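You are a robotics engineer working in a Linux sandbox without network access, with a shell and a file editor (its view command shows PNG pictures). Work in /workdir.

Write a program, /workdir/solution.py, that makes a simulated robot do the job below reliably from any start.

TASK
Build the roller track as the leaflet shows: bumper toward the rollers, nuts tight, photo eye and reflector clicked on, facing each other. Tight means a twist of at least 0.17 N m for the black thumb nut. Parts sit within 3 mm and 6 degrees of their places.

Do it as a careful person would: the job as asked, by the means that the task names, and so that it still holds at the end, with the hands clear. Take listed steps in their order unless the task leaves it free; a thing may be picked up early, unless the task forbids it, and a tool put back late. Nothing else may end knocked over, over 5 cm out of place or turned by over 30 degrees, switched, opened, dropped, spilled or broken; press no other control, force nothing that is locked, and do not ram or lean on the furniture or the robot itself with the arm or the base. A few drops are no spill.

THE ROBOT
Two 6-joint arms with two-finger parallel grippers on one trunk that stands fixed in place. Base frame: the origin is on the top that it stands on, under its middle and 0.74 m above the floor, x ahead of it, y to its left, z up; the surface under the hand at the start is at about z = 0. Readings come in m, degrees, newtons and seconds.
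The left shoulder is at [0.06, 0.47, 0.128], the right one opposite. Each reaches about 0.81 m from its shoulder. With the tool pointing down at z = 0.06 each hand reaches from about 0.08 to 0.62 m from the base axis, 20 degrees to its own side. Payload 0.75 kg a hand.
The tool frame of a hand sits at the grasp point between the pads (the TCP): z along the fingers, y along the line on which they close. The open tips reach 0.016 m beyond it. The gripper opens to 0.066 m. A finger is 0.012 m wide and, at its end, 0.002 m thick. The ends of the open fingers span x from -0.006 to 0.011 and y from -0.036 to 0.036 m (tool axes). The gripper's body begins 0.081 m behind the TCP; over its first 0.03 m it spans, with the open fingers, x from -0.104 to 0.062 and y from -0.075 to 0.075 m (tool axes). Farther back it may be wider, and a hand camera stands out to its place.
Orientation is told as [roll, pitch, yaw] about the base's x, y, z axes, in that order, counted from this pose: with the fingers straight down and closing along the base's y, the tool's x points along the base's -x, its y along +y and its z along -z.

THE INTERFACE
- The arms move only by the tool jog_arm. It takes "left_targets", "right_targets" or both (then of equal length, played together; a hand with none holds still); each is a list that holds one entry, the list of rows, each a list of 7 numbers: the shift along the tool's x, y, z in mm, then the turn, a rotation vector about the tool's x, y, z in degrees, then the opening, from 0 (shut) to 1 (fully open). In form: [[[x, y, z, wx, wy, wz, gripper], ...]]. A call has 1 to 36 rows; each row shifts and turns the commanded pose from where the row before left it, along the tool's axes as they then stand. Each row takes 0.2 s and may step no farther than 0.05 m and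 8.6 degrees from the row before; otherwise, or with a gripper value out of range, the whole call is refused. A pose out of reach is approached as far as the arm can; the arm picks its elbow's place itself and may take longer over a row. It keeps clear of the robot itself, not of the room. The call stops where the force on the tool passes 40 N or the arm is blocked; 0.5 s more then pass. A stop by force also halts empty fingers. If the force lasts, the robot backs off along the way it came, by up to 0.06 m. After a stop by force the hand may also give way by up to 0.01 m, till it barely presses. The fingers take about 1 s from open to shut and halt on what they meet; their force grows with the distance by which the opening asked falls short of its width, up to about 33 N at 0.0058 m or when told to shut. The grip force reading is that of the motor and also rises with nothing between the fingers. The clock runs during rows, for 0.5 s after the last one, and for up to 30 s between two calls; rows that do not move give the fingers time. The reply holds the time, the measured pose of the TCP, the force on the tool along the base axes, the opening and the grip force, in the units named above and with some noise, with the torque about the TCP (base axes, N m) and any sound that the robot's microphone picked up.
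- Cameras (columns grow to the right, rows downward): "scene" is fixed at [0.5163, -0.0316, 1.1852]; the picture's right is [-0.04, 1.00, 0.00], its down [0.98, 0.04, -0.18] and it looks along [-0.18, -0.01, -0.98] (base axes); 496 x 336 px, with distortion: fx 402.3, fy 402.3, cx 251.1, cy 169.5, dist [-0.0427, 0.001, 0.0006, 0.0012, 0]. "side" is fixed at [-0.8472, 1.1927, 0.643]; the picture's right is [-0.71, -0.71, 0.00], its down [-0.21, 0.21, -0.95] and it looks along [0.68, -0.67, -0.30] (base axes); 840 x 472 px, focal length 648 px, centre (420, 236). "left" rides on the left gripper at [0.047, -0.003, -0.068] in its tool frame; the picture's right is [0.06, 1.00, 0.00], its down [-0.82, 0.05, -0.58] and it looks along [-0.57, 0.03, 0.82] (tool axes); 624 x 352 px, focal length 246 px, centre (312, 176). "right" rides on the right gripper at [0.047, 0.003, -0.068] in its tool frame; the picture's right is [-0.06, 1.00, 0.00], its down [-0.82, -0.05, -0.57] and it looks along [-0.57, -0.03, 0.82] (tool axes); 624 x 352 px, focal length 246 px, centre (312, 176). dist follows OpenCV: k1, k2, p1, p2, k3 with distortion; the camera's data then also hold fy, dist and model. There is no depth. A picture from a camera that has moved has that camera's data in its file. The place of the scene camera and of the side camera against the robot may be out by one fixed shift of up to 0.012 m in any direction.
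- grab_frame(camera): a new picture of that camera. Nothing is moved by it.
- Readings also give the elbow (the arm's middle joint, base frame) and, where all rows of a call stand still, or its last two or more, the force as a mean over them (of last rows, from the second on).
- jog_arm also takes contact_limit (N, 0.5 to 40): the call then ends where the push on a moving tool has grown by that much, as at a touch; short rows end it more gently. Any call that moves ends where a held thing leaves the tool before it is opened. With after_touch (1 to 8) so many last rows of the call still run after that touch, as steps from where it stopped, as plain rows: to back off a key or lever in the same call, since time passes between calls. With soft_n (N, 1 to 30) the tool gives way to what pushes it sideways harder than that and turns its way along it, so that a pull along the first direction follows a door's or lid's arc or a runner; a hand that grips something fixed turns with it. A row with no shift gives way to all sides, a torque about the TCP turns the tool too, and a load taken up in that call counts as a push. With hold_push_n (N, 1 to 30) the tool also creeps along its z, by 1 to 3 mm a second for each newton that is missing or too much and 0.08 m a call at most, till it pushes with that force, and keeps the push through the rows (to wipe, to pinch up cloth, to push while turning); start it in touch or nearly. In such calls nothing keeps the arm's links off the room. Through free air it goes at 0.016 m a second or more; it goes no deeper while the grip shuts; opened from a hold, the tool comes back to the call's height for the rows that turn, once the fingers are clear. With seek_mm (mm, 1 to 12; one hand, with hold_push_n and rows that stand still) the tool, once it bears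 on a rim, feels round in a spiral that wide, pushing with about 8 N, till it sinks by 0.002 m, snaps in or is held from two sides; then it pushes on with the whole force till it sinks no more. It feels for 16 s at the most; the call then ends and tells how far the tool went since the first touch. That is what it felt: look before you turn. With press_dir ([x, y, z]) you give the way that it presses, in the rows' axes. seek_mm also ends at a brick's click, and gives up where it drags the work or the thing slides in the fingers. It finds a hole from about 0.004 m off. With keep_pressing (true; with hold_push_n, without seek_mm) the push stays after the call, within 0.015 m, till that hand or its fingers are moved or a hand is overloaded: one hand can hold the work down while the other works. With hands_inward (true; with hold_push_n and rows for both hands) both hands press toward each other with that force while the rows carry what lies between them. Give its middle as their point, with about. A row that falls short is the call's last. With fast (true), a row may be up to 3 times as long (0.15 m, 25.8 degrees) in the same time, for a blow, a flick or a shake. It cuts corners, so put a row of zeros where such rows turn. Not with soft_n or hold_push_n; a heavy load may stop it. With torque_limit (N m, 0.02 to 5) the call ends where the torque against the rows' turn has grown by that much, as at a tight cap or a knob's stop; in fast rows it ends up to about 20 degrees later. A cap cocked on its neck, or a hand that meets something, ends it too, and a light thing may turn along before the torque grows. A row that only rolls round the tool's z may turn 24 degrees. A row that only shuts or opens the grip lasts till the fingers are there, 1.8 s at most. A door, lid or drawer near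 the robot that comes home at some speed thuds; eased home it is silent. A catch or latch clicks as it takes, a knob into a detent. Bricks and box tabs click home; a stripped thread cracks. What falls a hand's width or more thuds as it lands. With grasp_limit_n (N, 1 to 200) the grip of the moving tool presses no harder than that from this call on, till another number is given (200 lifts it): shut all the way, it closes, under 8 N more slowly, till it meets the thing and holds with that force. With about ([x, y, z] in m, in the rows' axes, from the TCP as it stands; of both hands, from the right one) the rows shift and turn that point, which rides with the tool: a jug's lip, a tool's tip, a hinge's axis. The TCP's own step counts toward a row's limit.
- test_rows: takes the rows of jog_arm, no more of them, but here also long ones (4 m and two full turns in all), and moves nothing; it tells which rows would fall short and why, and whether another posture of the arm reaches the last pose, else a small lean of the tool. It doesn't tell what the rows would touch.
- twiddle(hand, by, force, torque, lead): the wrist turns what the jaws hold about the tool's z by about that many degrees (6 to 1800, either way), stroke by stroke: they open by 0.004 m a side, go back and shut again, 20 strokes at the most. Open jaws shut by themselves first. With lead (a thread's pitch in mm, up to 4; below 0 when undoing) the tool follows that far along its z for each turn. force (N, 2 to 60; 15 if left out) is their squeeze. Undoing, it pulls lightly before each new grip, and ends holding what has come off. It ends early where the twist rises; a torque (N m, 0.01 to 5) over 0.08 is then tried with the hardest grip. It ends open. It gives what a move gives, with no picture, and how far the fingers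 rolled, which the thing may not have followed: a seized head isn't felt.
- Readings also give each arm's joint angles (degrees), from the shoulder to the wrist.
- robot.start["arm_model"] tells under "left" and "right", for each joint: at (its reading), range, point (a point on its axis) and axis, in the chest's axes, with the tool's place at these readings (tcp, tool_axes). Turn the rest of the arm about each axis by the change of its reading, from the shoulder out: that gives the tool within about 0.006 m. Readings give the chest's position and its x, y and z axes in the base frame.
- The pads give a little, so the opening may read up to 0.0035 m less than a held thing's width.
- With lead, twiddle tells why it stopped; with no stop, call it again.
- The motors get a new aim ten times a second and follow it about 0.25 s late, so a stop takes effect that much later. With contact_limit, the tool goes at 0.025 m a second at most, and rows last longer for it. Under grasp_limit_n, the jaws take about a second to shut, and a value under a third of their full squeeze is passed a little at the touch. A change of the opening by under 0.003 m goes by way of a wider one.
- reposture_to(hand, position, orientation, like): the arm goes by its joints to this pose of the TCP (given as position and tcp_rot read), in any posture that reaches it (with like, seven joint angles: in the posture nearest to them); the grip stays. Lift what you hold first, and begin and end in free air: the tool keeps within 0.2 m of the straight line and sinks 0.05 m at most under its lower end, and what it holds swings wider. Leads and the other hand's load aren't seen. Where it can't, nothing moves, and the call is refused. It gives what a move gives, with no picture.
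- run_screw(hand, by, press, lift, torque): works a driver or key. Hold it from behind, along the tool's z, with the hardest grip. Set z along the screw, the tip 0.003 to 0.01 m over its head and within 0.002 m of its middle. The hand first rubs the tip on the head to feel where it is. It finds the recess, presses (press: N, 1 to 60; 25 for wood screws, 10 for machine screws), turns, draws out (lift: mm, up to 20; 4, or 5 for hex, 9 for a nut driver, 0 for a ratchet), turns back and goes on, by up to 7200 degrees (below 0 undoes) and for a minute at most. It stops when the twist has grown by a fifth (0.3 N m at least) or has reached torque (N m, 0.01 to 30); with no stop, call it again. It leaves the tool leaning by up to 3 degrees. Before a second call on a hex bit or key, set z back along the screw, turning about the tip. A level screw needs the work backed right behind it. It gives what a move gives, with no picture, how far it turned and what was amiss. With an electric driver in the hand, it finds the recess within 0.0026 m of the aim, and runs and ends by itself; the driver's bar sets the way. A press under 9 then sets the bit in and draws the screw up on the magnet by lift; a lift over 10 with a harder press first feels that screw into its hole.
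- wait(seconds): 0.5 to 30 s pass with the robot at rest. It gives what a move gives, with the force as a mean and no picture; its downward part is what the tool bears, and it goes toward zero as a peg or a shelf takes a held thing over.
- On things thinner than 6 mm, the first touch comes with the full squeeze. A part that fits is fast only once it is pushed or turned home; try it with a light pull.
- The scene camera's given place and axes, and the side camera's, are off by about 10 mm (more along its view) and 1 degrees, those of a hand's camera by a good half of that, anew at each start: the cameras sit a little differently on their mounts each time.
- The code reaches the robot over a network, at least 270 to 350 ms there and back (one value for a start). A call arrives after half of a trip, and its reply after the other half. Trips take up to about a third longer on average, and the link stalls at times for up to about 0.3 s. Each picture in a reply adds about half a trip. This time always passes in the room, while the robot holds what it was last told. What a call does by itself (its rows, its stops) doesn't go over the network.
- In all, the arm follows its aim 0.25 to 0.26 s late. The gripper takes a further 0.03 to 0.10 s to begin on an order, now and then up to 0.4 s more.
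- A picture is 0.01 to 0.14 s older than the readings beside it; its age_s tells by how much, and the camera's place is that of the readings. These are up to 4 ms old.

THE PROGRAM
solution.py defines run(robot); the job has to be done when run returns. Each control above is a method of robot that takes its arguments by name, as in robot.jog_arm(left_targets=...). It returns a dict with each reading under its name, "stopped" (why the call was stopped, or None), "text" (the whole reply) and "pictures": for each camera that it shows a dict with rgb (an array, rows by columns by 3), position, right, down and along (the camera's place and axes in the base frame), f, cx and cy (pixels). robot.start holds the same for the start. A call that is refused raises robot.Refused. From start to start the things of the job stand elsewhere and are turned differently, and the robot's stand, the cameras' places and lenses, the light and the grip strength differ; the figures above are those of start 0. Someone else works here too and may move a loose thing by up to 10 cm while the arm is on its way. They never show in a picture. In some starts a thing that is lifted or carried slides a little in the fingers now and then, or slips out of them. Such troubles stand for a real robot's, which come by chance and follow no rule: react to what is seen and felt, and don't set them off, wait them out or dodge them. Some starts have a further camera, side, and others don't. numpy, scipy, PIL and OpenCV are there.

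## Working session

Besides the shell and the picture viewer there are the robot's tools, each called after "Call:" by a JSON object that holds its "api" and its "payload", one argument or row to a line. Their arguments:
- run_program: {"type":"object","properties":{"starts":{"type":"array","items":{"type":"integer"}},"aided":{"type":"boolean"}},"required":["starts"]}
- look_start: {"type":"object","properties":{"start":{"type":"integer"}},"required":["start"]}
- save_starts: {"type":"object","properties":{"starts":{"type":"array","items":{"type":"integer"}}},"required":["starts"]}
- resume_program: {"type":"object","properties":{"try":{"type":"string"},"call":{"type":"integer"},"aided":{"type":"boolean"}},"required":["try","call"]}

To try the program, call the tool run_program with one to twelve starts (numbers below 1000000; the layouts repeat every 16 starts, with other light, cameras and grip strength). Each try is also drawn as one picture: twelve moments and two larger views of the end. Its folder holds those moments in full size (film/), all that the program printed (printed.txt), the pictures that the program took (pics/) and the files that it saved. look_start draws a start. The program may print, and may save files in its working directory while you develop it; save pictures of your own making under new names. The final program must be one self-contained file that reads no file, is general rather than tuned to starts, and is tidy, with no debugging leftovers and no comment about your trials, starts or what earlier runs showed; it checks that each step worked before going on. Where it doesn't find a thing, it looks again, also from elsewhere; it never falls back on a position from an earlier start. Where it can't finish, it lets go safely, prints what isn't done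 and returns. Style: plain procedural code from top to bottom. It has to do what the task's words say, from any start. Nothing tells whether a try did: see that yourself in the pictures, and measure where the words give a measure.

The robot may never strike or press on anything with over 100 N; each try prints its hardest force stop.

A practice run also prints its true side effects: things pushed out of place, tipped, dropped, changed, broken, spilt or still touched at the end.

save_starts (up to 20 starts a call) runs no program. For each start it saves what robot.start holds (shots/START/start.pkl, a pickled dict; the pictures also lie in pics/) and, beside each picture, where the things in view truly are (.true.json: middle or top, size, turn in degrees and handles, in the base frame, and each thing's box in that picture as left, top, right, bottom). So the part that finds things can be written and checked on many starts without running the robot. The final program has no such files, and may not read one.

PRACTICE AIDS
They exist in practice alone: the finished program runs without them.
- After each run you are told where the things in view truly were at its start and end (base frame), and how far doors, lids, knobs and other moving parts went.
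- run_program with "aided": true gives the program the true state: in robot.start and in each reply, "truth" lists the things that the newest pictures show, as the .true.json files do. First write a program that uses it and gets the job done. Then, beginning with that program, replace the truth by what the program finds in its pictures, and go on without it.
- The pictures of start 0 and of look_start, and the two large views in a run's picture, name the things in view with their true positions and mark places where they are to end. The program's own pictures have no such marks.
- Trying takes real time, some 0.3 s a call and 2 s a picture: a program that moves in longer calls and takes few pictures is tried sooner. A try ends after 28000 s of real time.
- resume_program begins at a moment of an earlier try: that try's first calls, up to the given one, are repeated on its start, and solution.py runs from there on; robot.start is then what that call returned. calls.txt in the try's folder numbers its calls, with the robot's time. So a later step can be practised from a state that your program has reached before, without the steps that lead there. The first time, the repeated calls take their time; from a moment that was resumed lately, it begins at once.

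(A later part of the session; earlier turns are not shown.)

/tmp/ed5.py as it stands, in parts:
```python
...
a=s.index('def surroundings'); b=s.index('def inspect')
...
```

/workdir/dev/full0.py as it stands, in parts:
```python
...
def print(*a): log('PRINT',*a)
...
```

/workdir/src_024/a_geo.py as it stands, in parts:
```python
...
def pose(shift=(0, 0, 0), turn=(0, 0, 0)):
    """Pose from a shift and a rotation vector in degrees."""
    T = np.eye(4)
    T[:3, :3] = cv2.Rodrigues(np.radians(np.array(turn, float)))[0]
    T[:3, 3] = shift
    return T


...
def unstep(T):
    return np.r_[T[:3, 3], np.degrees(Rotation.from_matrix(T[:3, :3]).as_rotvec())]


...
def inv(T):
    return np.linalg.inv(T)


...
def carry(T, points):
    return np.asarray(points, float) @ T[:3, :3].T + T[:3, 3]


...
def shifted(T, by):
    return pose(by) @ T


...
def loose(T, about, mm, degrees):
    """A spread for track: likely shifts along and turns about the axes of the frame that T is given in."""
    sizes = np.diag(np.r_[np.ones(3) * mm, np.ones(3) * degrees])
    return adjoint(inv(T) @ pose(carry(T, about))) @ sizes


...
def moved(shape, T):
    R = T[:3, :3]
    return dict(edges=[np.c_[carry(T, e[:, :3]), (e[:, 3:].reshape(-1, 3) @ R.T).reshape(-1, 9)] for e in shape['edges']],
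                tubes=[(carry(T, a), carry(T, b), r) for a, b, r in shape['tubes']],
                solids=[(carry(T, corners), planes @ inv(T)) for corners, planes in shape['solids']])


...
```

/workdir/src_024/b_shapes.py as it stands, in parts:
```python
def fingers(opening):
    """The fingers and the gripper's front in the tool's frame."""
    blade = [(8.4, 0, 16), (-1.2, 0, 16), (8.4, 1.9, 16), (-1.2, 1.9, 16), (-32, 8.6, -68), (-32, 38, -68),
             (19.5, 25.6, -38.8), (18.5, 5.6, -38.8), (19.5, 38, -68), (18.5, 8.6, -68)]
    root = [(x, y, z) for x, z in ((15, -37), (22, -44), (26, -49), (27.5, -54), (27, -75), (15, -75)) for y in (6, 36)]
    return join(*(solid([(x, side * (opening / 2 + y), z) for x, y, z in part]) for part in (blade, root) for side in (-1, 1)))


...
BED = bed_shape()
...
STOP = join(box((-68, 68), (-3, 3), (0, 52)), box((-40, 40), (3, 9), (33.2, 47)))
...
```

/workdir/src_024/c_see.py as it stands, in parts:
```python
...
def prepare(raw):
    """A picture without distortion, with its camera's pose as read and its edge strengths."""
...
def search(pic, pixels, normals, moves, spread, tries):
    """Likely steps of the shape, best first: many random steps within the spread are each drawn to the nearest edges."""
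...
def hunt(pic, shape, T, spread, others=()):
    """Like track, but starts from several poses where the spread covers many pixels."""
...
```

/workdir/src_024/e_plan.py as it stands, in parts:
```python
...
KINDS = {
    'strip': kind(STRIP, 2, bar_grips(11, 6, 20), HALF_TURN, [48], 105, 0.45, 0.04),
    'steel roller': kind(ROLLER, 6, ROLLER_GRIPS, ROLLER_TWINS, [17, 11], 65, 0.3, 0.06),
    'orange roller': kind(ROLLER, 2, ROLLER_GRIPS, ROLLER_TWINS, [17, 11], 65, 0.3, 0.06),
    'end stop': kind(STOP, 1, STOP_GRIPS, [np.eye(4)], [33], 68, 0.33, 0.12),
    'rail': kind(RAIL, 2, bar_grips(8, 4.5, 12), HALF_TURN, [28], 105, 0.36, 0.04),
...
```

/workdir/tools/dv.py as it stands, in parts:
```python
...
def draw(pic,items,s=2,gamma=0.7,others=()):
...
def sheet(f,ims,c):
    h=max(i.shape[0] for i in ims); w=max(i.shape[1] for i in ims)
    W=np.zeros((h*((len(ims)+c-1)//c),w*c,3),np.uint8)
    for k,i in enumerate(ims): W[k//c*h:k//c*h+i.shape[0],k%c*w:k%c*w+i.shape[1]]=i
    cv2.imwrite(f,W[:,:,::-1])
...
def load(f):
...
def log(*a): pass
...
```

```bash
cd /workdir && awk -F'[[ ]' '$2>=985 && $2<=1110' runs/024_start104/log.txt | cut -c1-220
```

```text
[985 2088s]   p257 BED m0.42 n238 [ 0.11 -0.11  0.08 -0.07 -0.03 -0.03] sd [0.5 0.3 0.6 0.1 0.3 0.2] 0.1s
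[985 2088s] NUT 0.20000000000000484 [-0.26  0.03  0.77] 
[988 2092s]   hold_at 1 [ 0.2 -0.5  0.3]
[996 2105s] HARD 0.0 [ 0.   -0.01  0.05 -0.02  0.08  0.07  0.14  0.29] 21.4 [ 2.9 -8.8 -3.5] [-0.49  0.16 -0.6 ] 
[998 2106s]   p258 BED m0.44 n363 [ 0.41 -0.21 -0.57  0.02  0.03 -0.24] sd [0.2 0.2 0.2 0.2 0.2 0.1] 0.1s
[998 2106s] NUT 0 [-0.44 -0.24 -0.81] 
[1001 2112s]   hold_at 1 [ 0.   0.3 -0.3]
[1003 2114s] HARD 0.04 [0.   0.37] 22.1 [ -1.1   0.4 -10.9] [-1.45  0.36 -1.49] 
[1005 2115s]   p259 BED m0.39 n1056 [-0.02  0.6   0.4   0.06 -0.03  0.01] sd [0.3 0.2 0.4 0.2 0.3 0.2] 0.1s
[1005 2115s] NUT 0 [-0.55 -0.32 -0.74] 
[1007 2119s] CHECKPOINT 18
[1007 2119s] ===== fit the reflector cpu 109
[1016 2147s] INSPECT 0.4444121987071333 [-0.93 -0.83 -1.12  1.89 -0.42  0.09] [-0.13  0.32  0.94]
[1016 2147s] PLAN reflector left 1.1429724727070876 False False [183.76 208.83  21.9 ] lean 39.48557379343166 x 0.0
[1019 2165s] hold 0.0 33.0 [1.32 0.1  0.27] 
[1022 2170s]   hold_at 2 [ 1.  -0.8  0.1]
[1023 2171s] at grip [-0.32 -0.81  1.2   0.44  0.   -0.09]
[1024 2173s] closed 16.299999999999997 17.0
[1025 2175s] place 0.3001660858430322 33.0 lean 19.80272808446534 
[1029 2193s]   p265 BED m0.43 n1113 [-0.55  0.29 -0.88  0.16  0.08  0.16] sd [0.3 0.3 0.4 0.3 0.3 0.1] 0.1s
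[1031 2195s]   p266 BED m0.38 n761 [ 0.12 -0.13  0.18  0.02  0.03  0.1 ] sd [0.9 0.3 0.4 0.3 0.3 0.1] 0.1s
[1032 2197s]   hold_at 1 [ 0.3 -0.  -0.1]
[1032 2197s] hover ['left'] [ 0.04  0.25 12.87  0.04  0.25 12.87] 
[1034 2198s]   p267 BED m0.38 n604 [ 0.08  0.17 -0.01  0.05 -0.04  0.03] sd [0.9 0.2 0.4 0.2 0.4 0.1] 0.0s
[1034 2198s] down 9 [ 1.39 -0.33  4.79  1.39 -0.33  4.79] 
[1035 2200s] seated 2 [1.47 0.33 5.19 1.47 0.33 5.19] [-0.7  1.2  8.4] 
[1036 2202s] seated 4 [2.73 1.34 5.01 2.73 1.34 5.01] [ 1.3 -2.3 13.8] 
[1037 2203s] seated 6 [3.48 2.07 5.22 3.48 2.07 5.22] [ 3.3 -2.  14.6] 
[1038 2205s] seated 8 [3.97 2.51 5.44 3.97 2.51 5.44] [-0.4  0.8 12.4] 
[1039 2207s] seated 10 [4.5  3.02 5.46 4.5  3.02 5.46] [ 0.5  1.5 14.7] 
[1040 2209s] seated 12 [5.78 3.88 5.29 5.78 3.88 5.29] [-0.6  3.3 14.8] 
[1041 2211s] seated 14 [6.15 4.4  5.4  6.15 4.4  5.4 ] [-0.5  2.  17.2] 
[1041 2211s] PRINT fit the reflector: the reflector does not go home
[1042 2213s] PLAN reflector left 0.2503623706237579 False False [394.95 -48.64 122.32] lean 22.197125322200463 x 0.0
[1042 2213s] place 0.10306151397155945 33.0 lean 25.191377708690528 
[1044 2215s]   p268 BED m0.43 n1206 [ 0.23 -0.13 -0.29  0.06  0.01  0.05] sd [0.4 0.3 0.5 0.3 0.3 0.1] 0.1s
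[1046 2218s]   p269 BED m0.37 n742 [ 0.16  0.03 -0.2   0.07  0.02  0.06] sd [0.6 0.3 0.4 0.2 0.4 0.1] 0.1s
[1047 2219s]   hold_at 1 [ 0.2  0.1 -1.9]
[1047 2219s] hover ['left'] [-0.14  0.19 11.12 -0.14  0.19 11.12] 
[1049 2221s]   p270 BED m0.40 n578 [ 0.04  0.05  0.15  0.02 -0.04  0.  ] sd [0.7 0.2 0.4 0.2 0.4 0.1] 0.0s
[1049 2221s] down 9 [1.64 1.06 4.71 1.64 1.06 4.71] 
[1050 2223s] seated 2 [2.14 1.8  4.8  2.14 1.8  4.8 ] [-4.3  6.4  7.2] 
[1051 2224s] seated 4 [2.23 1.86 4.83 2.23 1.86 4.83] [-3.1  3.8  7.3] 
[1052 2226s] seated 6 [2.06 1.72 4.72 2.06 1.72 4.72] [ 1.8 -1.  11.1] 
[1053 2227s] seated 8 [2.69 2.21 4.82 2.69 2.21 4.82] [ 2.9 -1.2 12.6] 
[1054 2229s] seated 10 [2.83 2.39 4.85 2.83 2.39 4.85] [-1.   1.6 10.7] 
[1055 2231s] seated 12 [2.93 2.54 4.85 2.93 2.54 4.85] [-5.2  9.8 12.8] 
[1056 2233s] seated 14 [4.52 3.24 4.97 4.52 3.24 4.97] [-7.8 10.4 14. ] 
[1057 2235s]   > jog_arm {} F [2.7, -3.3, 1.3] M [0.12, 0.18, -0.03] open 0.0333 0.0 left hand out of reach, approached as far as the arm can: row 1 (row 1: the arm can't take that pose from this posture; short by 0.0 m 
[1059 2237s]   p271 BED m0.41 n1418 [-0.13  0.23 -0.31  0.06  0.02  0.08] sd [0.6 0.3 0.6 0.3 0.3 0.1] 0.1s
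[1059 2237s] result [-9.06 -8.96  0.13 -9.06 -8.96  0.13] [ 1.39  1.16 -0.4 ] 
[1062 2247s]   p272 BED m0.44 n593 [ 0.12  0.48  0.36  0.04 -0.03 -0.16] sd [0.5 0.4 0.9 0.5 0.5 0.2] 0.1s
[1065 2258s]   p273 BED m0.36 n798 [-0.24  0.03  0.3  -0.03  0.04 -0.03] sd [0.6 0.4 0.7 0.4 0.5 0.2] 0.1s
[1065 2258s] result [  3.39 -12.92   0.46   3.39 -12.92   0.46] [-0.56 -3.3  -1.41] 
[1065 2258s] PRINT fit the reflector: the reflector does not sit in its place
[1065 2258s] PLAN reflector right 0.05112679765476304 False False [379.97 -45.9   54.88] lean 6.716091435476735 x 5.235162941633844
[1070 2278s] hold 0.5430231736432147 39.2 [-10.14   4.04  -0.04] 
[1073 2289s]   p275 BED m0.45 n651 [-0.82 -0.04 -0.06  0.    0.03 -0.11] sd [0.5 0.3 0.5 0.4 0.3 0.1] 0.0s
[1075 2294s]   p276 BED m0.47 n817 [ 0.35 -0.03  0.03 -0.01  0.04 -0.01] sd [0.4 0.1 0.2 0.4 0.2 0.1] 0.0s
[1077 2299s]   p277 BED m0.46 n1358 [ 0.37  1.26 -0.47  0.1   0.04  0.13] sd [0.4 0.5 0.5 0.3 0.4 0.2] 0.1s
[1077 2299s] INSPECT 0.2488304263292311 [  1.41  15.52 -15.03  75.31 -65.1   58.6 ] [ 1.    0.   -0.06]
[1077 2299s] PRINT fit the reflector: the reflector is not where it was
[1085 2329s] STRAY reflector [334. 502.] 0.0 False 0.02 [334.   502.    12.55] [1. 0. 0.]
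[1092 2357s] STRAY reflector [190. 212.] 0.0 False 0.16 [199.5  208.92  22.5 ] [-0.24  0.97 -0.01]
[1099 2378s] STRAY reflector [ 450. -206.] 0.0 False 0.32 [ 461.97 -202.73   12.42] [-0.9   0.44 -0.  ]
[1106 2402s] INSPECT 0.19663339389827458 [  4.21   0.02  -0.03  -1.49  -3.04 -29.86] [-1.   -0.07  0.05]
[1106 2402s] PRINT fit the reflector: the reflector is not where it was
```

```bash
cd /workdir && python tools/show.py 024_start104 1 3 261 262 263 264 265 266 267 271 272 2>&1 | tail -3; cat tools/show.py | head -40
```

```text
# show.py rundir scale cols nos... -> v/a.png  (red: fit, green: prior with -p; -n no overlay)
exec(open('/workdir/tools/dv.py').read())
A=[a for a in sys.argv[1:] if not a.startswith('-')]; d=glob.glob('/workdir/runs/'+A[0]+'*')[0]; s=float(A[1]); c=int(A[2]); ims=[]
for no in A[3:]:
    no,*crop=no.split(':')
    r=pickle.load(open(f'{d}/p{int(no):03d}.pkl','rb')); p=prepare(r['raw']); p['pose']=np.eye(4)
    if 'mount' in r: p['fingers']=moved(fingers(r['opening']),inv(r['mount']))['solids']
    it=[(globals()[f['name']],f['view'],(255,0,0) if f['match']>.36 else (255,0,255)) for f in r['fits']]
    if '-p' in sys.argv: it=[(globals()[f['name']],f['prior'],(0,255,0)) for f in r['fits']]+it
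    if '-n' in sys.argv: it=[]
    z=float(crop[2]) if crop else s; im=draw(p,it,z)
    if crop:
        w,h=int(624*s),int(352*s); u=int(np.clip(float(crop[0])*z-w/2,0,im.shape[1]-w)); v=int(np.clip(float(crop[1])*z-h/2,0,im.shape[0]-h)); im=im[v:v+h,u:u+w].copy()
    ims.append(label(im,f"{no} c{r['call']} "+' '.join(f"{f['name'][:3]}{f['match']:.2f}" for f in r['fits'][:6])))
sheet('/workdir/v/a.png',ims,c)
```

View /workdir/v/a.png

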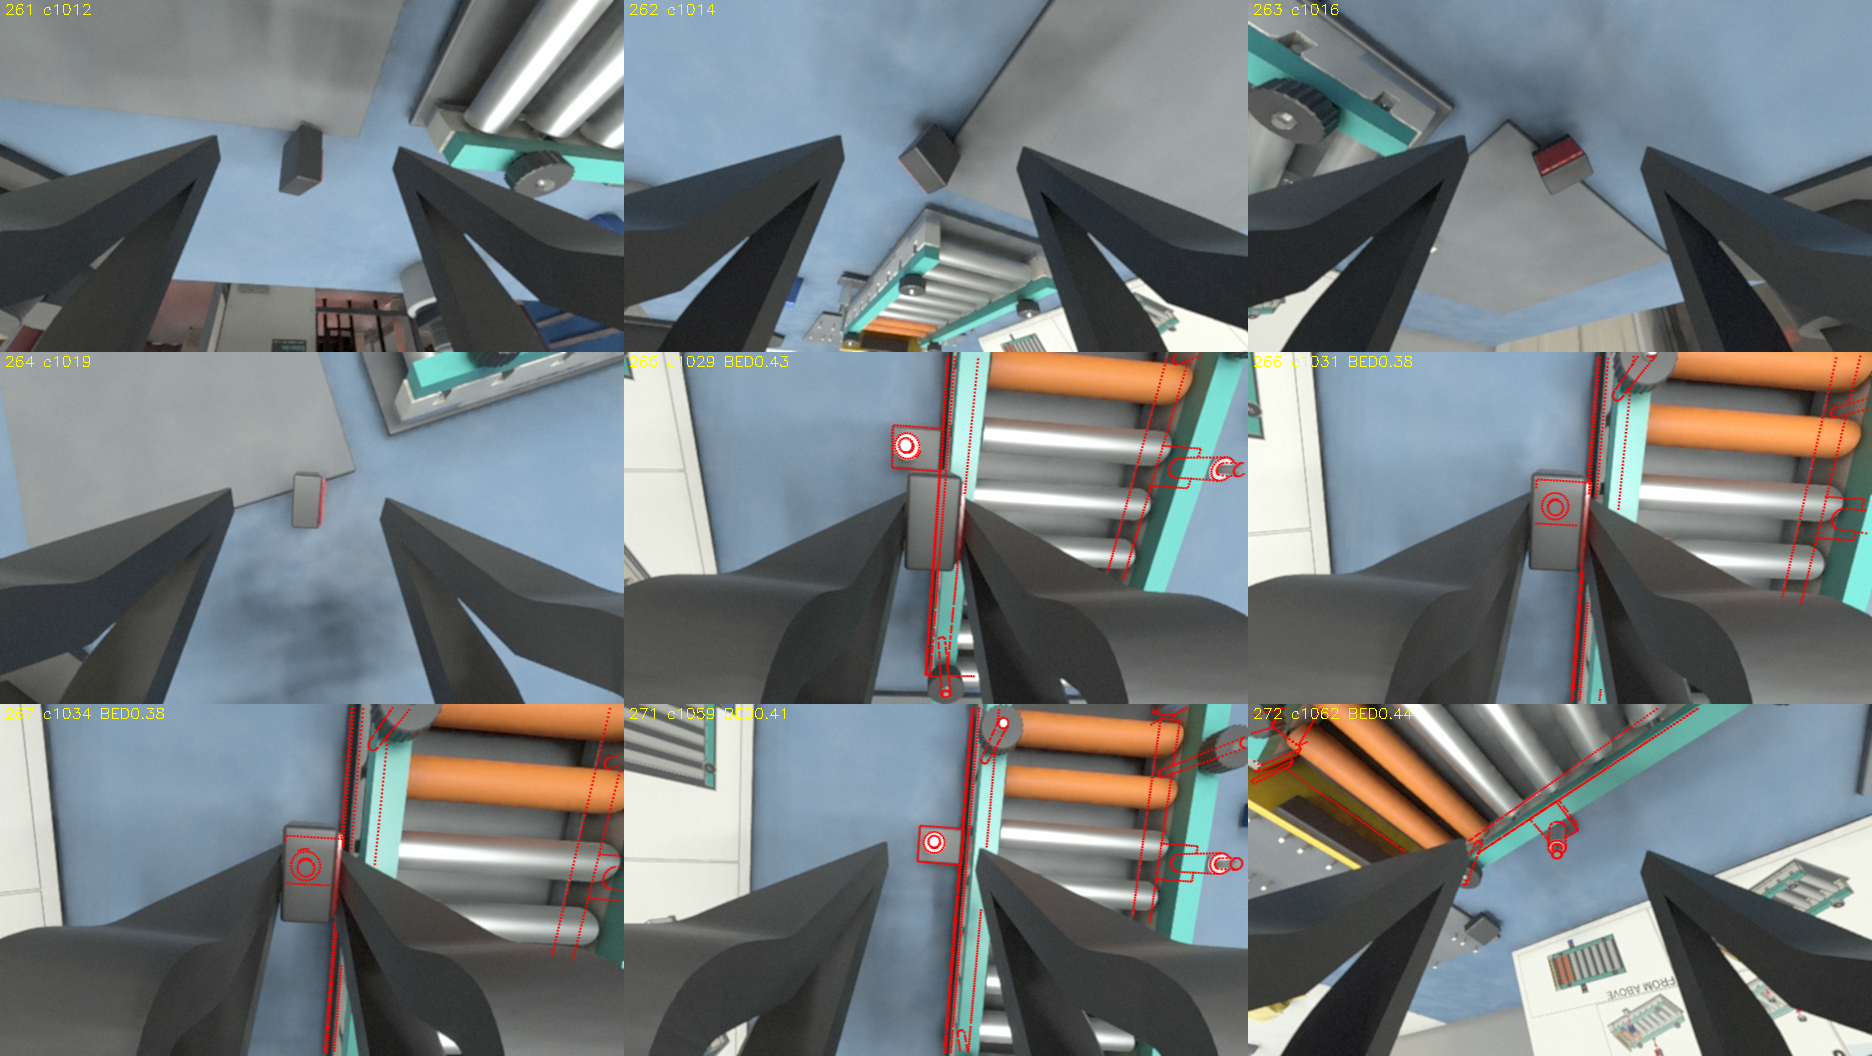

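```bash
cd /workdir && cat tools/dv.py | head -60; grep -h "result" runs/02[1-4]_start*/log.txt | head -3; python - <<'EOF'
import glob,re,numpy as np,collections
R=collections.defaultdict(list)
for f in sorted(glob.glob('/workdir/runs/02[0-4]_start*/log.txt')):
    k=None
    for l in open(f):
        m=re.search(r'===== fit the (.*) cpu',l)
        if m: k=m.group(1)
        if '] result' in l:
            v=re.findall(r'\[([-\d\. e]+)\]',l.split('result')[1]); a=np.array(v[0].split(),float); b=np.array(v[1].split(),float)
            R[k].append(np.r_[np.abs(a.reshape(2,3)).max(0),np.abs(b)])
np.set_printoptions(precision=1,suppress=True)
for k,v in R.items():
    v=np.array(v); print(k,len(v)); print(np.percentile(v,[50,90,97,100],axis=0))
EOF
```

```text
import os; os.environ['OPENBLAS_NUM_THREADS']='1'
import glob,pickle,sys,time,json
import numpy as np, cv2
np.set_printoptions(precision=2,suppress=True,linewidth=170)
for _f in sorted(glob.glob('/workdir/src/*.py')): exec(compile(open(_f).read(),_f,'exec'))
def draw(pic,items,s=2,gamma=0.7,others=()):
    im=cv2.resize((255*(pic['rgb']/255.)**gamma).astype(np.uint8),None,fx=s,fy=s,interpolation=cv2.INTER_CUBIC)
    for it in items:
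        shape,T=it[:2]; col=it[2] if len(it)>2 else (255,0,0)
        f=outline(pic,shape,T,others)
        if len(f)==0: continue
        for p in project(pic,carry(inv(pic['pose'])@T,f[:,:3])):
            cv2.circle(im,tuple(int(v) for v in ((p+.5)*s-.5)*16),int(8*max(1,s/2)),col,-1,cv2.LINE_AA,4)
    return im
def label(im,t): cv2.putText(im,str(t),(4,14),0,0.5,(255,255,0),1); return im
def sheet(f,ims,c):
    h=max(i.shape[0] for i in ims); w=max(i.shape[1] for i in ims)
    W=np.zeros((h*((len(ims)+c-1)//c),w*c,3),np.uint8)
    for k,i in enumerate(ims): W[k//c*h:k//c*h+i.shape[0],k%c*w:k%c*w+i.shape[1]]=i
    cv2.imwrite(f,W[:,:,::-1])
MOUNT0={h:frame(np.array([s*.0600,.9982,0]),np.array([-.574,s*.0345,.818]),[47,-s*3,-68]) for h,s in(('left',1),('right',-1))}
def rpy(a): return Rotation.from_euler('xyz',a,degrees=True).as_matrix()@np.diag([-1.,1,-1])
def stpose(st,h):
    T=np.eye(4); T[:3,:3]=rpy(st[h+'_tcp_rot']); T[:3,3]=np.array(st[h+'_position'])*1000; return T
def load(f):
    L=pickle.load(open(f,'rb')); P=[]; M={}
    for l in L:
        p=prepare(l['pic']); p.update(cam=l['cam'],tag=l['tag'],st=l['st'],truth=l.get('truth')); P.append(p)
        h=l['cam']
        if h in MOUNT0:
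            p['opening']=l['st'][h+'_opening']*1000
            if h not in M:
                p['pose']=MOUNT0[h]
                b=max((track(p,finger_edges(p['opening']),pose((0,0,z)),np.diag([4,3,3,.4,.4,.4])) for z in(-10,-5,0,5,10)),key=lambda f:f['match'])
                M[h]=inv(b['pose'])@MOUNT0[h]; print(h,'mount',unstep(b['pose']),b['match'])
            p['mount']=M[h]; p['tool']=p['read']@inv(MOUNT0[h]); p['pose']=p['tool']@M[h]
            p['fingers']=moved(fingers(p['opening']),inv(M[h]))['solids']
    return P
def wspread(T,centre,mm,deg):
    "spread in shape frame for world-axis shifts and turns about centre"
    R=T[:3,:3].T; c=carry(inv(T),centre); S=np.zeros((6,6)); S[:3,:3]=R*mm; S[3:,3:]=R*deg; S[:3,3:]=np.radians(np.cross(c,S[3:,3:].T)).T; return S
def shapefit(make,P0,pics,Ts,fixed=(),iters=4,reach=(3,2,2,1.5,1.5,1.5),others=None,sig=3):
    "joint fit of shape parameters and per-picture poses"
    p=dict(P0); K=[k for k in p if k not in fixed]; Ts=list(Ts)
    for it in range(iters):
        S=make(p); dS=[make(dict(p,**{k:p[k]+.002})) for k in K]
        H=np.zeros((len(K)+6*len(pics),)*2); g=np.zeros(len(H)); ms=[]
        for j,pic in enumerate(pics):
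            f=outline(pic,S,Ts[j],others[j] if others else (),gap=1.5); px,n,mv=linearise(pic,Ts[j],f); way,cl=nearest_edges(pic,px,n,reach[it]); Jp=np.einsum('ni,nij->nj',n,mv)
            eye=carry(inv(Ts[j]),pic['pose'][:3,3])
            def allpts(S):
                o=[np.vstack(S['edges'])[:,:6]]
                for a,b,r in S['tubes']:
                    ax=unit(b-a); out=eye-a-ax*((eye-a)@ax); near=min(.9,r/norm(out))
                    for s in(-1,1):
                        rim=r*(near*unit(out)+s*np.sqrt(1-near**2)*np.cross(ax,unit(out))); o.append(edge(a+rim,b+rim,Z,Z)['edges'][0][:,:6])
                return np.vstack(o)
            A=allpts(S); from scipy.spatial import cKDTree; idx=cKDTree(A).query(f)[1]
            J=np.zeros((len(f),len(H))); J[:,len(K)+6*j:][:,:6]=Jp
            for k,s in enumerate(dS):
[87 206s] result [-0.   -0.09 -0.07 -0.   -0.1   0.02] [ 0.08 -0.02  0.  ]
[108 251s] result [-0.01  0.03  0.31 -0.01 -0.07  0.08] [0.15 0.06 0.03]
[133 301s] result [ 1.01  0.31  0.75  0.42  0.32 -0.38] [-0.    0.3  -0.47]
strip 76
[[0.2 0.3 0.5 0.3 0.1 0.1]
 [0.6 0.9 1.  0.9 0.2 0.2]
 [0.7 2.7 1.7 4.3 0.5 0.3]
 [2.3 2.9 6.2 5.5 0.7 0.4]]
orange roller 66
[[0.7 0.5 0.9 0.  0.4 0.1]
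 [1.2 1.9 2.4 0.1 1.1 0.2]
 [1.4 2.  2.9 0.8 1.2 0.3]
 [1.8 2.1 4.4 1.7 2.  0.5]]
steel roller 195
[[ 0.6  0.6  0.8  0.   0.3  0.1]
 [ 1.   1.8  2.1  0.1  1.1  0.3]
 [ 1.3  2.1  4.2  0.2  1.5  0.5]
 [18.8  3.9 11.9  0.4  7.5  7.2]]
end stop 31
[[0.8 0.3 0.5 0.6 0.1 0.1]
 [1.5 0.9 1.  1.  0.2 0.2]
 [1.7 1.2 1.3 1.1 0.5 0.3]
 [2.  1.2 1.4 1.1 0.6 0.5]]
rail 78
[[ 0.5  0.5  1.1  1.2  0.2  0.1]
 [ 1.3  1.9  2.6  6.   0.5  0.5]
 [ 1.9  2.3  3.3  6.5  0.8  0.6]
 [ 2.1  9.2 10.8  6.8  1.1  0.9]]
nut 113
[[0.5 0.5 0.7 0.1 0.1 0. ]
 [1.2 0.9 4.4 0.4 0.4 0. ]
 [1.8 1.1 5.7 2.9 2.  0. ]
 [2.4 2.9 8.4 4.2 4.9 0. ]]
photo eye 22
[[0.2 0.4 0.3 0.1 0.3 0.1]
 [0.5 0.7 1.  0.3 0.8 0.3]
 [0.6 2.  3.5 0.4 1.5 0.3]
 [0.8 3.7 5.8 0.4 2.6 0.3]]
reflector 29
[[ 0.5  0.7  1.   0.1  0.4  0.1]
 [ 1.2  1.5  2.7  0.7  1.2  0.4]
 [ 4.3  9.6  5.5  1.2  2.   0.8]
 [ 9.1 12.9  6.5  1.4  3.3  1.4]]
```

```bash
cd /workdir && awk -F'[[ ]' '$2>=305 && $2<=470' runs/024_start104/log.txt | cut -c1-170 | head -120
```

```text
[305 669s] PLAN end stop left 3.3658081879206927 True False [417.76 213.15  32.08] lean 29.436546095790288 x -39.77128129209966
[308 679s] hold 0.0 28 [-1.18  2.2   2.11] 
[309 682s]   hold_at 0 [-0.3 -1.4 -0.7]
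[310 683s] at grip [-0.85 -1.    0.17 -0.03 -0.29  0.19]
[311 684s] closed 11.2 12
[320 715s]   hold_at 0 [-0.5  0.6 -0.9]
[321 717s] at grip [-0.05  1.04  0.05 -0.15 -0.12  0.11]
[322 718s] closed 10.9 12
[326 729s] place 0.13141417365657893 28 lean 29.783311974793364 
[328 734s]   p101 BED m0.43 n536 [ 0.4   0.07 -0.02 -0.01 -0.01 -0.01] sd [0.3 0.7 1.1 1.  0.3 0.2] 0.0s
[331 741s]   p102 BED m0.27 n133 [ 0.25 -0.37 -0.28 -0.01  0.   -0.06] sd [0.7 0.7 1.9 1.1 1.3 0.3] 0.0s
[332 741s]   p103 BED m0.40 n765 [ 0.13 -0.38 -0.   -0.04 -0.01 -0.17] sd [0.3 0.4 0.7 0.4 0.3 0.3] 0.0s
[335 746s]   hold_at 3 [-0.1 -0.4  0. ]
[335 746s] hover ['right', 'left'] [ 0.15 -0.11 37.18  0.4  -0.11 37.04] 
[337 747s]   p104 BED m0.36 n225 [ 0.51 -0.13 -0.73 -0.04 -0.12 -0.02] sd [0.2 0.5 1.  0.8 0.5 0.2] 0.0s
[338 747s]   p105 BED m0.38 n731 [-0.07  0.09 -0.06  0.    0.02 -0.04] sd [0.3 0.4 0.7 0.4 0.3 0.3] 0.0s
[338 747s] down 33 [ 0.36  0.84 31.08  1.12  0.8  27.5 ] 
[340 756s]   p106 BED m0.39 n226 [ 0.05  0.07 -0.34 -0.02 -0.08 -0.01] sd [0.1 0.4 0.8 0.7 0.4 0.2] 0.0s
[341 756s]   p107 BED m0.37 n734 [-0.06  0.04 -0.01 -0.    0.01 -0.04] sd [0.3 0.4 0.7 0.4 0.3 0.3] 0.0s
[341 756s] wiggled 33 [-0.03 -0.44 33.45  2.22 -0.77 24.22] 
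[343 759s]   p108 BED m0.43 n283 [-0.    0.05 -0.01  0.02  0.01  0.01] sd [0.2 0.4 0.9 0.7 0.4 0.2] 0.0s
[344 759s]   p109 BED m0.38 n778 [-0.11  0.04 -0.02 -0.   -0.02 -0.09] sd [0.3 0.4 0.7 0.4 0.3 0.2] 0.0s
[345 761s]   hold_at 1 [-0.1  0.4 -0. ]
[345 761s] hover ['right', 'left'] [-0.38 -0.11 37.72 -0.44 -0.11 36.96] 
[347 763s]   p110 BED m0.40 n235 [ 0.12 -0.14 -0.14 -0.02 -0.03  0.02] sd [0.2 0.7 1.3 1.1 0.4 0.2] 0.0s
[348 763s]   p111 BED m0.39 n736 [-0.08  0.06 -0.01 -0.01 -0.   -0.04] sd [0.3 0.4 0.6 0.4 0.3 0.2] 0.0s
[348 763s] down 33 [-0.21  0.21 31.59  0.42  0.21 31.78] 
[350 772s]   p112 BED m0.44 n249 [ 0.05 -0.04  0.02  0.    0.01 -0.01] sd [0.2 0.6 1.1 1.  0.4 0.2] 0.0s
[351 772s]   p113 BED m0.40 n737 [ 0.03  0.08 -0.03 -0.01 -0.01 -0.04] sd [0.3 0.4 0.6 0.4 0.3 0.2] 0.0s
[351 772s] wiggled 33 [-0.79  1.36 32.33  0.14  1.36 31.91] 
[353 774s]   p114 BED m0.48 n281 [ 0.24  0.02  0.08 -0.01  0.    0.05] sd [0.2 0.7 1.2 1.1 0.3 0.2] 0.0s
[354 774s]   p115 BED m0.38 n769 [-0.05  0.07 -0.03 -0.01 -0.01 -0.06] sd [0.3 0.4 0.7 0.4 0.3 0.2] 0.0s
[357 779s]   hold_at 3 [ 0.5  0.4 -1.6]
[357 779s] hover ['right', 'left'] [-0.37  0.53 35.38 -0.23  0.53 35.64] 
[359 780s]   p116 BED m0.43 n243 [-0.15 -0.03  0.05  0.    0.02  0.  ] sd [0.2 0.7 1.2 1.  0.4 0.2] 0.0s
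[360 780s]   p117 BED m0.38 n741 [-0.07  0.07 -0.01 -0.   -0.   -0.03] sd [0.3 0.4 0.6 0.4 0.3 0.2] 0.0s
[360 780s] down 33 [-0.48  0.79 31.72  0.18  0.79 31.66] 
[362 789s]   p118 BED m0.39 n241 [-0.17 -0.04 -0.05 -0.    0.01  0.  ] sd [0.2 0.8 1.3 1.2 0.4 0.2] 0.0s
[363 789s]   p119 BED m0.36 n736 [-0.05 -0.01 -0.   -0.01  0.01 -0.01] sd [0.3 0.4 0.7 0.4 0.3 0.2] 0.0s
[363 789s] wiggled 33 [-1.39  0.01 32.38 -0.27  0.   31.54] 
[364 792s] PRINT fit the end stop: the end stop does not go in
[365 794s] PLAN end stop right 0.13333333333421582 False False [ 302.05 -160.52  118.97] lean 30.271870343383444 x 39.77128129209966
[365 794s] place 0.08566085544708096 28 lean 24.04601368780226 
[368 800s]   p120 BED m0.34 n460 [ 0.14 -0.26 -0.05  0.    0.02  0.21] sd [0.3 0.3 0.5 0.7 0.3 0.1] 0.0s
[371 808s]   p121 BED m0.46 n252 [ 0.24 -0.06 -0.51 -0.01 -0.09 -0.03] sd [0.2 0.8 1.4 1.3 0.4 0.2] 0.0s
[372 808s]   p122 BED m0.39 n797 [-0.12 -0.06 -0.01 -0.02  0.   -0.05] sd [0.3 0.4 0.6 0.4 0.3 0.3] 0.0s
[374 811s]   hold_at 2 [0.3 0.2 0.3]
[374 811s] hover ['right', 'left'] [-0.18  0.35 37.27 -0.21  0.35 37.28] 
[376 813s]   p123 BED m0.40 n241 [-0.17 -0.01  0.04 -0.01 -0.    0.01] sd [0.2 0.8 1.3 1.2 0.4 0.2] 0.0s
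[377 813s]   p124 BED m0.37 n766 [-0.06  0.03 -0.01 -0.01  0.01 -0.03] sd [0.3 0.4 0.7 0.4 0.3 0.3] 0.0s
[377 813s] down 33 [-0.08  0.48 31.38  0.19  0.48 31.25] 
[379 822s]   p125 BED m0.41 n251 [-0.07  0.04  0.03 -0.01 -0.    0.  ] sd [0.2 0.7 1.2 1.1 0.4 0.2] 0.0s
[380 822s]   p126 BED m0.38 n769 [-0.08 -0.01 -0.   -0.01  0.02 -0.01] sd [0.3 0.4 0.6 0.4 0.3 0.2] 0.0s
[380 822s] wiggled 33 [-1.19  1.   32.15  0.19  0.99 31.11] 
[382 824s]   p127 BED m0.43 n273 [ 0.31  0.13 -0.11 -0.01 -0.02 -0.02] sd [0.2 0.8 1.3 1.2 0.3 0.2] 0.0s
[383 824s]   p128 BED m0.36 n793 [-0.27 -0.04 -0.01 -0.01  0.01 -0.03] sd [0.3 0.4 0.7 0.4 0.3 0.2] 0.0s
[386 829s]   hold_at 3 [-0.6 -0.2 -1.4]
[386 829s] hover ['right', 'left'] [ 0.14 -0.58 35.54  0.14 -0.58 35.6 ] 
[388 830s]   p129 BED m0.42 n239 [-0.11 -0.1  -0.07 -0.01 -0.01  0.01] sd [0.2 0.8 1.3 1.2 0.4 0.2] 0.0s
[389 830s]   p130 BED m0.38 n768 [-0.12 -0.01 -0.   -0.01  0.01 -0.03] sd [0.3 0.4 0.6 0.4 0.3 0.2] 0.0s
[389 830s] down 33 [ 0.26 -0.11 31.2   0.65 -0.11 30.95] 
[391 839s]   p131 BED m0.37 n245 [-0.06 -0.07  0.01 -0.    0.    0.02] sd [0.2 0.7 1.3 1.2 0.4 0.2] 0.0s
[392 839s]   p132 BED m0.37 n771 [-0.05  0.03 -0.   -0.01  0.   -0.01] sd [0.3 0.4 0.6 0.4 0.3 0.2] 0.0s
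[392 839s] wiggled 33 [-0.12  0.6  32.11  0.25  0.59 31.14] 
[394 842s]   p133 BED m0.42 n268 [ 0.06  0.16 -0.01 -0.01 -0.01  0.04] sd [0.2 0.8 1.4 1.3 0.3 0.2] 0.0s
[395 842s]   p134 BED m0.38 n801 [-0.12 -0.04 -0.01 -0.   -0.01 -0.09] sd [0.3 0.4 0.6 0.4 0.3 0.2] 0.0s
[397 845s]   hold_at 2 [-0.3 -0.1  0.6]
[397 845s] hover ['right', 'left'] [ 0.06 -0.33 37.6   0.11 -0.33 37.57] 
[399 847s]   p135 BED m0.39 n240 [-0.06 -0.26  0.01 -0.01 -0.    0.07] sd [0.2 0.7 1.3 1.1 0.4 0.2] 0.0s
[400 847s]   p136 BED m0.40 n769 [-0.06  0.02 -0.   -0.   -0.   -0.03] sd [0.3 0.4 0.6 0.4 0.3 0.2] 0.0s
[400 847s] down 33 [ 0.04  0.09 31.39  0.31  0.09 31.02] 
[402 856s]   p137 BED m0.44 n253 [ 0.07 -0.    0.06 -0.01  0.    0.  ] sd [0.2 0.7 1.2 1.1 0.4 0.2] 0.0s
[403 856s]   p138 BED m0.37 n773 [-0.05  0.03 -0.   -0.    0.   -0.01] sd [0.3 0.4 0.6 0.4 0.3 0.2] 0.0s
[403 856s] wiggled 33 [-0.22  0.45 31.9   0.86  0.44 30.95] 
[404 859s] PRINT fit the end stop: the end stop does not go in
[411 876s] PRINT fit the end stop: the end stop has to be looked at and taken anew
[419 898s]   stock end stop 0.64 0.05 0.04
[419 898s] PLAN end stop right 0.0022323498598232276 False False [ 96.86 -27.6   27.33] lean 3.8817987523561266 x 3.1999999999936
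[422 910s] hold 0.333588237118649 28 [ 1.87  0.36 -0.99] 
[423 912s]   hold_at 0 [ 0.7 -0.1  0.6]
[424 914s] at grip [ 0.07  0.39  0.47 -0.08 -0.02  0.09]
[425 915s] closed 10.9 12
[426 917s] place 7.963059475988096e-08 28 lean 0.02318432825104462 
[428 921s]   p144 BED m0.56 n200 [ 0.3  -0.81  0.36  0.    0.06  0.18] sd [0.4 1.  1.6 1.4 0.3 0.1] 0.0s
[431 929s]   p145 BED m0.28 n144 [ 0.33 -0.13  0.14 -0.01  0.03  0.  ] sd [0.5 1.2 1.9 1.8 1.1 0.9] 0.0s
[432 929s]   p146 BED m0.41 n763 [-0.36  0.56  0.04  0.05 -0.02 -0.27] sd [0.3 0.3 0.3 0.2 0.2 0.2] 0.0s
[433 932s]   hold_at 1 [-0.3 -0.1  0.5]
[433 932s] hover ['right', 'left'] [ 0.11 -0.33 37.47 -0.05 -0.33 37.29] 
[435 934s]   p147 BED m0.37 n142 [-0.27 -0.28 -0.22 -0.01 -0.02 -0.01] sd [0.3 1.1 1.8 1.6 0.5 0.4] 0.0s
[436 934s]   p148 BED m0.41 n733 [ 0.05  0.11 -0.01 -0.   -0.02 -0.06] sd [0.3 0.3 0.3 0.2 0.2 0.2] 0.0s
[436 934s] down 33 [ 1.01  0.56 24.6   1.57  0.56 25.92] 
[437 937s] seated 2 [ 0.04  1.87  0.09 -0.09  1.87  0.84] [ 0.8 -0.2 12.4] 
[442 952s]   p149 BED m0.45 n956 [ 0.62  0.24 -0.49 -0.01 -0.07  0.09] sd [0.6 0.4 0.5 0.3 0.3 0.2] 0.0s
[442 952s] result [ 0.01  0.32 -0.33 -0.07  0.32 -0.4 ] [-0.63  0.03  0.03] 
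[442 952s] CHECKPOINT 12
[442 952s] ===== fit the rail cpu 63
[444 957s] PLAN rail left 1.0882667049102484 False False [301.13 371.75  14.17] lean 3.3261932005510357 x 31.8000000000064
[446 961s] hold 0.0 30 [-1.15  0.84  1.26] 
[449 966s]   hold_at 2 [ 0.7  0.5 -0.4]
[450 967s] at grip [ 0.87 -0.16  0.8   0.13  0.04  0.11]
[451 969s] closed 12.8 14
[452 971s] place 1.8987790256148793 30 lean 0.05683188280937607 
[454 977s]   p152 BED m0.42 n519 [-1.2  -0.01  0.54 -0.1   0.01 -0.06] sd [0.2 0.2 0.3 0.3 0.2 0.1] 0.0s
[456 979s]   p153 BED m0.46 n390 [-0.22 -0.3  -0.4   0.05  0.01 -0.03] sd [0.3 0.3 0.6 0.4 0.2 0.1] 0.0s
[462 986s]   hold_at 6 [ 0.2 -0.3 -1.1]
[462 986s] hover ['left'] [ 0.33  0.19 30.86  0.33 -0.06 30.56] 
[464 988s]   p154 BED m0.37 n198 [-0.01  0.08 -0.06  0.    0.02  0.06] sd [0.5 0.9 0.7 0.3 0.5 0.4] 0.0s
[464 988s] down 28 [-1.28 -0.46 16.82 -1.28 -0.07 18.15] 
[465 990s] seated 2 [-0.39  0.37  0.96 -0.39  0.43  1.17] [-1.5  3.4  8.9] 
[469 998s]   p155 BED m0.44 n689 [ 0.78  0.91 -0.04  0.08 -0.07 -0.04] sd [0.6 0.3 0.4 0.4 0.3 0.2] 0.0s
[469 998s] result [ 0.19 -1.37  2.13  0.21  0.83 -0.37] [-3.13  0.7  -0.58] 
[469 998s] CHECKPOINT 13
[469 998s] ===== fit the rail cpu 65
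```

```bash
cd /workdir && ls runs/024_start104/p28*.pkl runs/024_start104/p29*.pkl | head -20; python - <<'EOF'
import pickle,glob
for f in sorted(glob.glob('/workdir/runs/024_start104/p2[7-9]*.pkl')):
    r=pickle.load(open(f,'rb')); print(r['no'],r['call'],r['hand'],end='; ')
EOF
```

```text
runs/024_start104/p280.pkl
runs/024_start104/p281.pkl
runs/024_start104/p282.pkl
runs/024_start104/p283.pkl
runs/024_start104/p284.pkl
runs/024_start104/p285.pkl
runs/024_start104/p286.pkl
runs/024_start104/p287.pkl
runs/024_start104/p288.pkl
runs/024_start104/p289.pkl
runs/024_start104/p290.pkl
runs/024_start104/p291.pkl
runs/024_start104/p292.pkl
runs/024_start104/p293.pkl
runs/024_start104/p295.pkl
runs/024_start104/p296.pkl
runs/024_start104/p297.pkl
runs/024_start104/p298.pkl
runs/024_start104/p299.pkl
270 1049 left; 271 1059 left; 272 1062 left; 273 1065 left; 274 1070 right; 275 1073 right; 276 1075 right; 277 1077 right; 279 1081 left; 280 1083 left; 281 1085 left; 282 1088 left; 283 1090 left; 284 1092 left; 285 1095 right; 286 1097 right; 287 1099 right; 288 1102 right; 289 1104 right; 290 1106 right; 291 1111 right; 292 1113 right; 293 1115 right; 295 1119 left; 296 1121 left; 297 1123 left; 298 1126 left; 299 1128 left; 
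```

```bash
cd /workdir && python tools/show.py 024_start104 1 3 112 113 137 138 285 286 288 289 290 -n 2>&1 | tail -3
```

```text
(no output)
```

View /workdir/v/a.png

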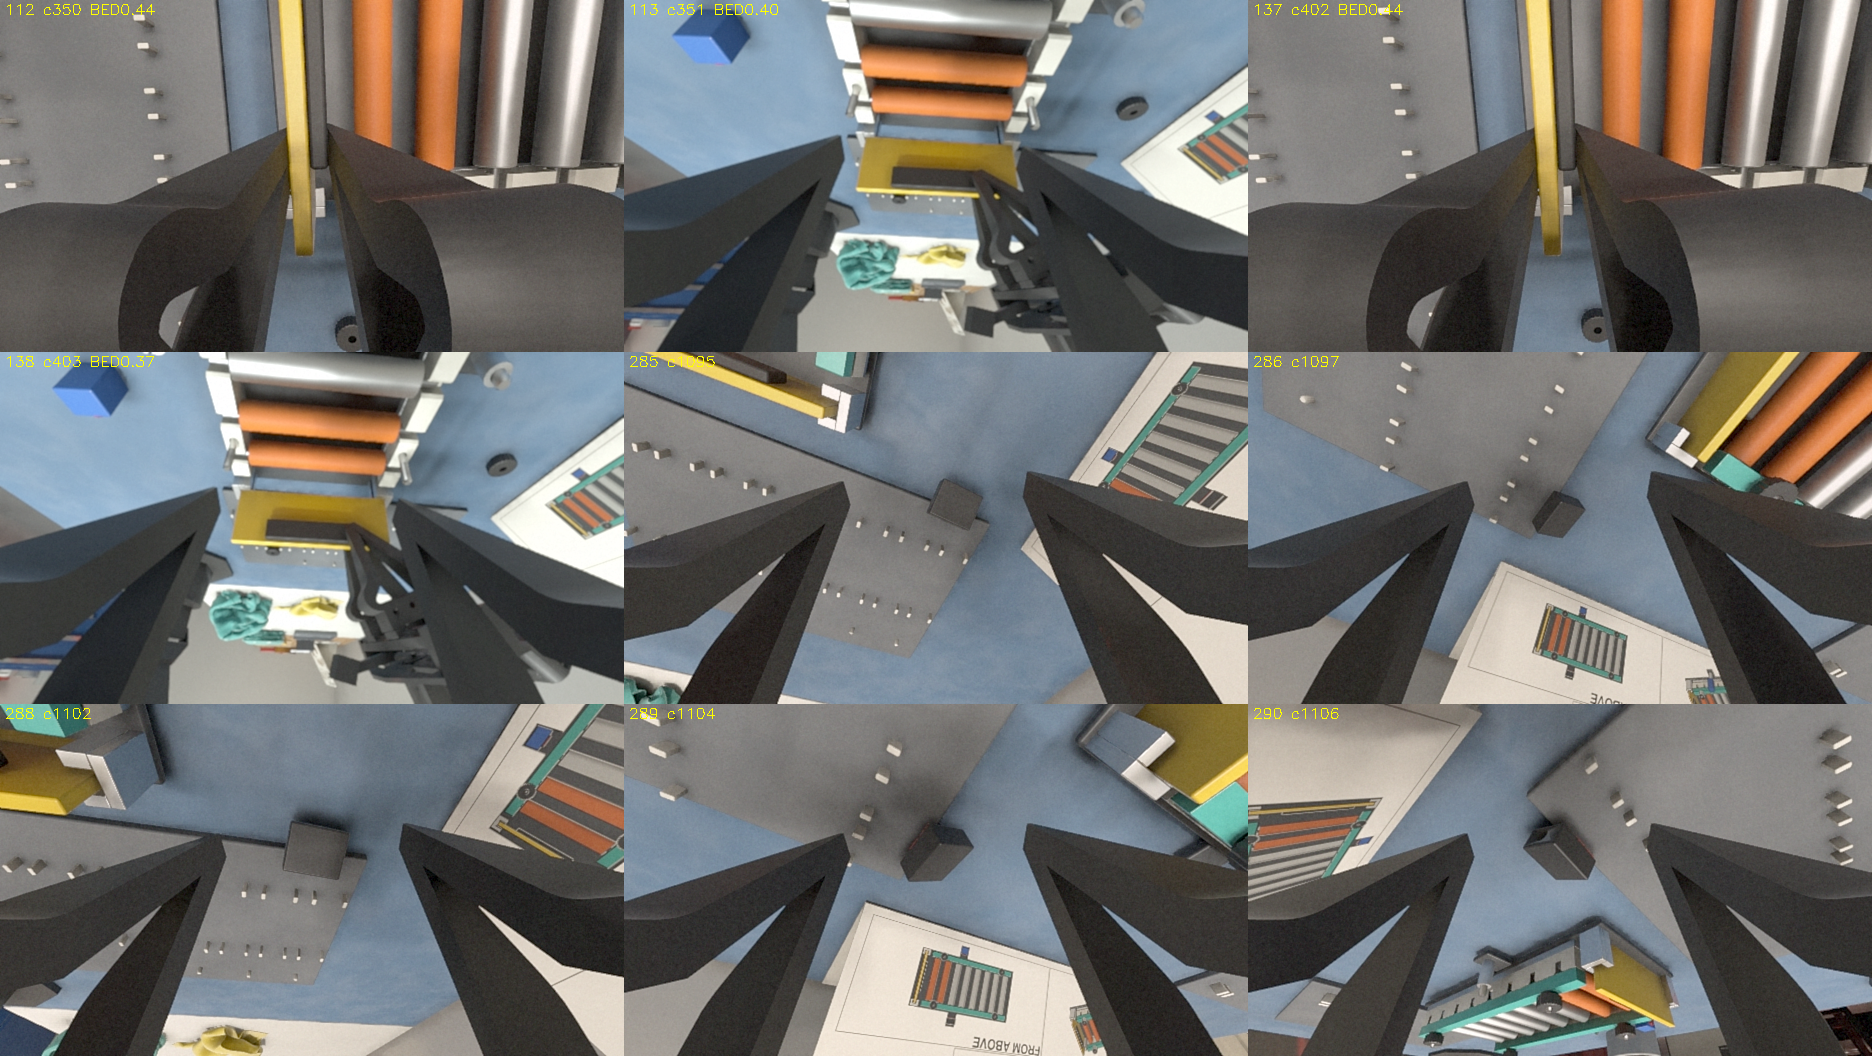

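```bash
cd /workdir && cat > /tmp/t.py <<'EOF'
exec(open('/workdir/tools/dv.py').read())
d='runs/024_start104'; ims=[]
end=pose((161.9,0,9.4),90*Z)
for no,c in ((112,(305,190)),(113,(310,165)),(137,(305,190)),(138,(310,165))):
    r=pickle.load(open(f'{d}/p{no:03d}.pkl','rb')); p=prepare(r['raw']); B=r['fits'][0]['view']; p['pose']=inv(B); p['fingers']=moved(fingers(r['opening']),inv(r['mount']))['solids']
    T=shifted(end,(0,1,32)); f=hunt(p,STOP,T,loose(T,(0,0,26),3,3),BED['solids'])
    print(no,f['match'],(carry(f['pose'],KINDS['end stop']['keys'])-carry(end,KINDS['end stop']['keys'])).ravel(),unstep(inv(end)@f['pose']),np.sqrt(np.diag(np.linalg.inv(f['told']+1e-4*np.eye(6)))))
    z=4; im=draw(p,[(STOP,f['pose'],(255,0,0)),(BED,np.eye(4),(0,255,0))],z,0.55); u,v=int(c[0]*z-450),int(c[1]*z-300); ims.append(im[v:v+600,u:u+900])
sheet('v/a.png',ims,2)
EOF
python /tmp/t.py
```

```text
112 0.7284220369179053 [-2.11  0.08 34.56 -1.11 -0.02 29.33] [ 0.03  1.61 31.95  0.79  2.2  -0.44] [1.01 0.92 1.2  1.07 1.3  0.12]
113 0.5278755657133212 [-0.61  1.2  32.05  1.35  1.18 31.01] [ 1.19 -0.37 31.53  0.44  0.43 -0.82] [0.31 0.84 0.63 0.81 0.58 1.03]
137 0.7250070893622291 [-1.69 -0.46 33.97 -1.24 -0.55 29.1 ] [-0.51  1.46 31.53  0.41  2.05 -0.2 ] [1.02 0.89 1.23 1.04 1.27 0.12]
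138 0.5408286439741481 [-0.37  0.45 31.94  0.88  0.44 30.9 ] [ 0.45 -0.25 31.42  0.43  0.44 -0.53] [0.28 0.72 0.51 0.76 0.57 0.97]
```

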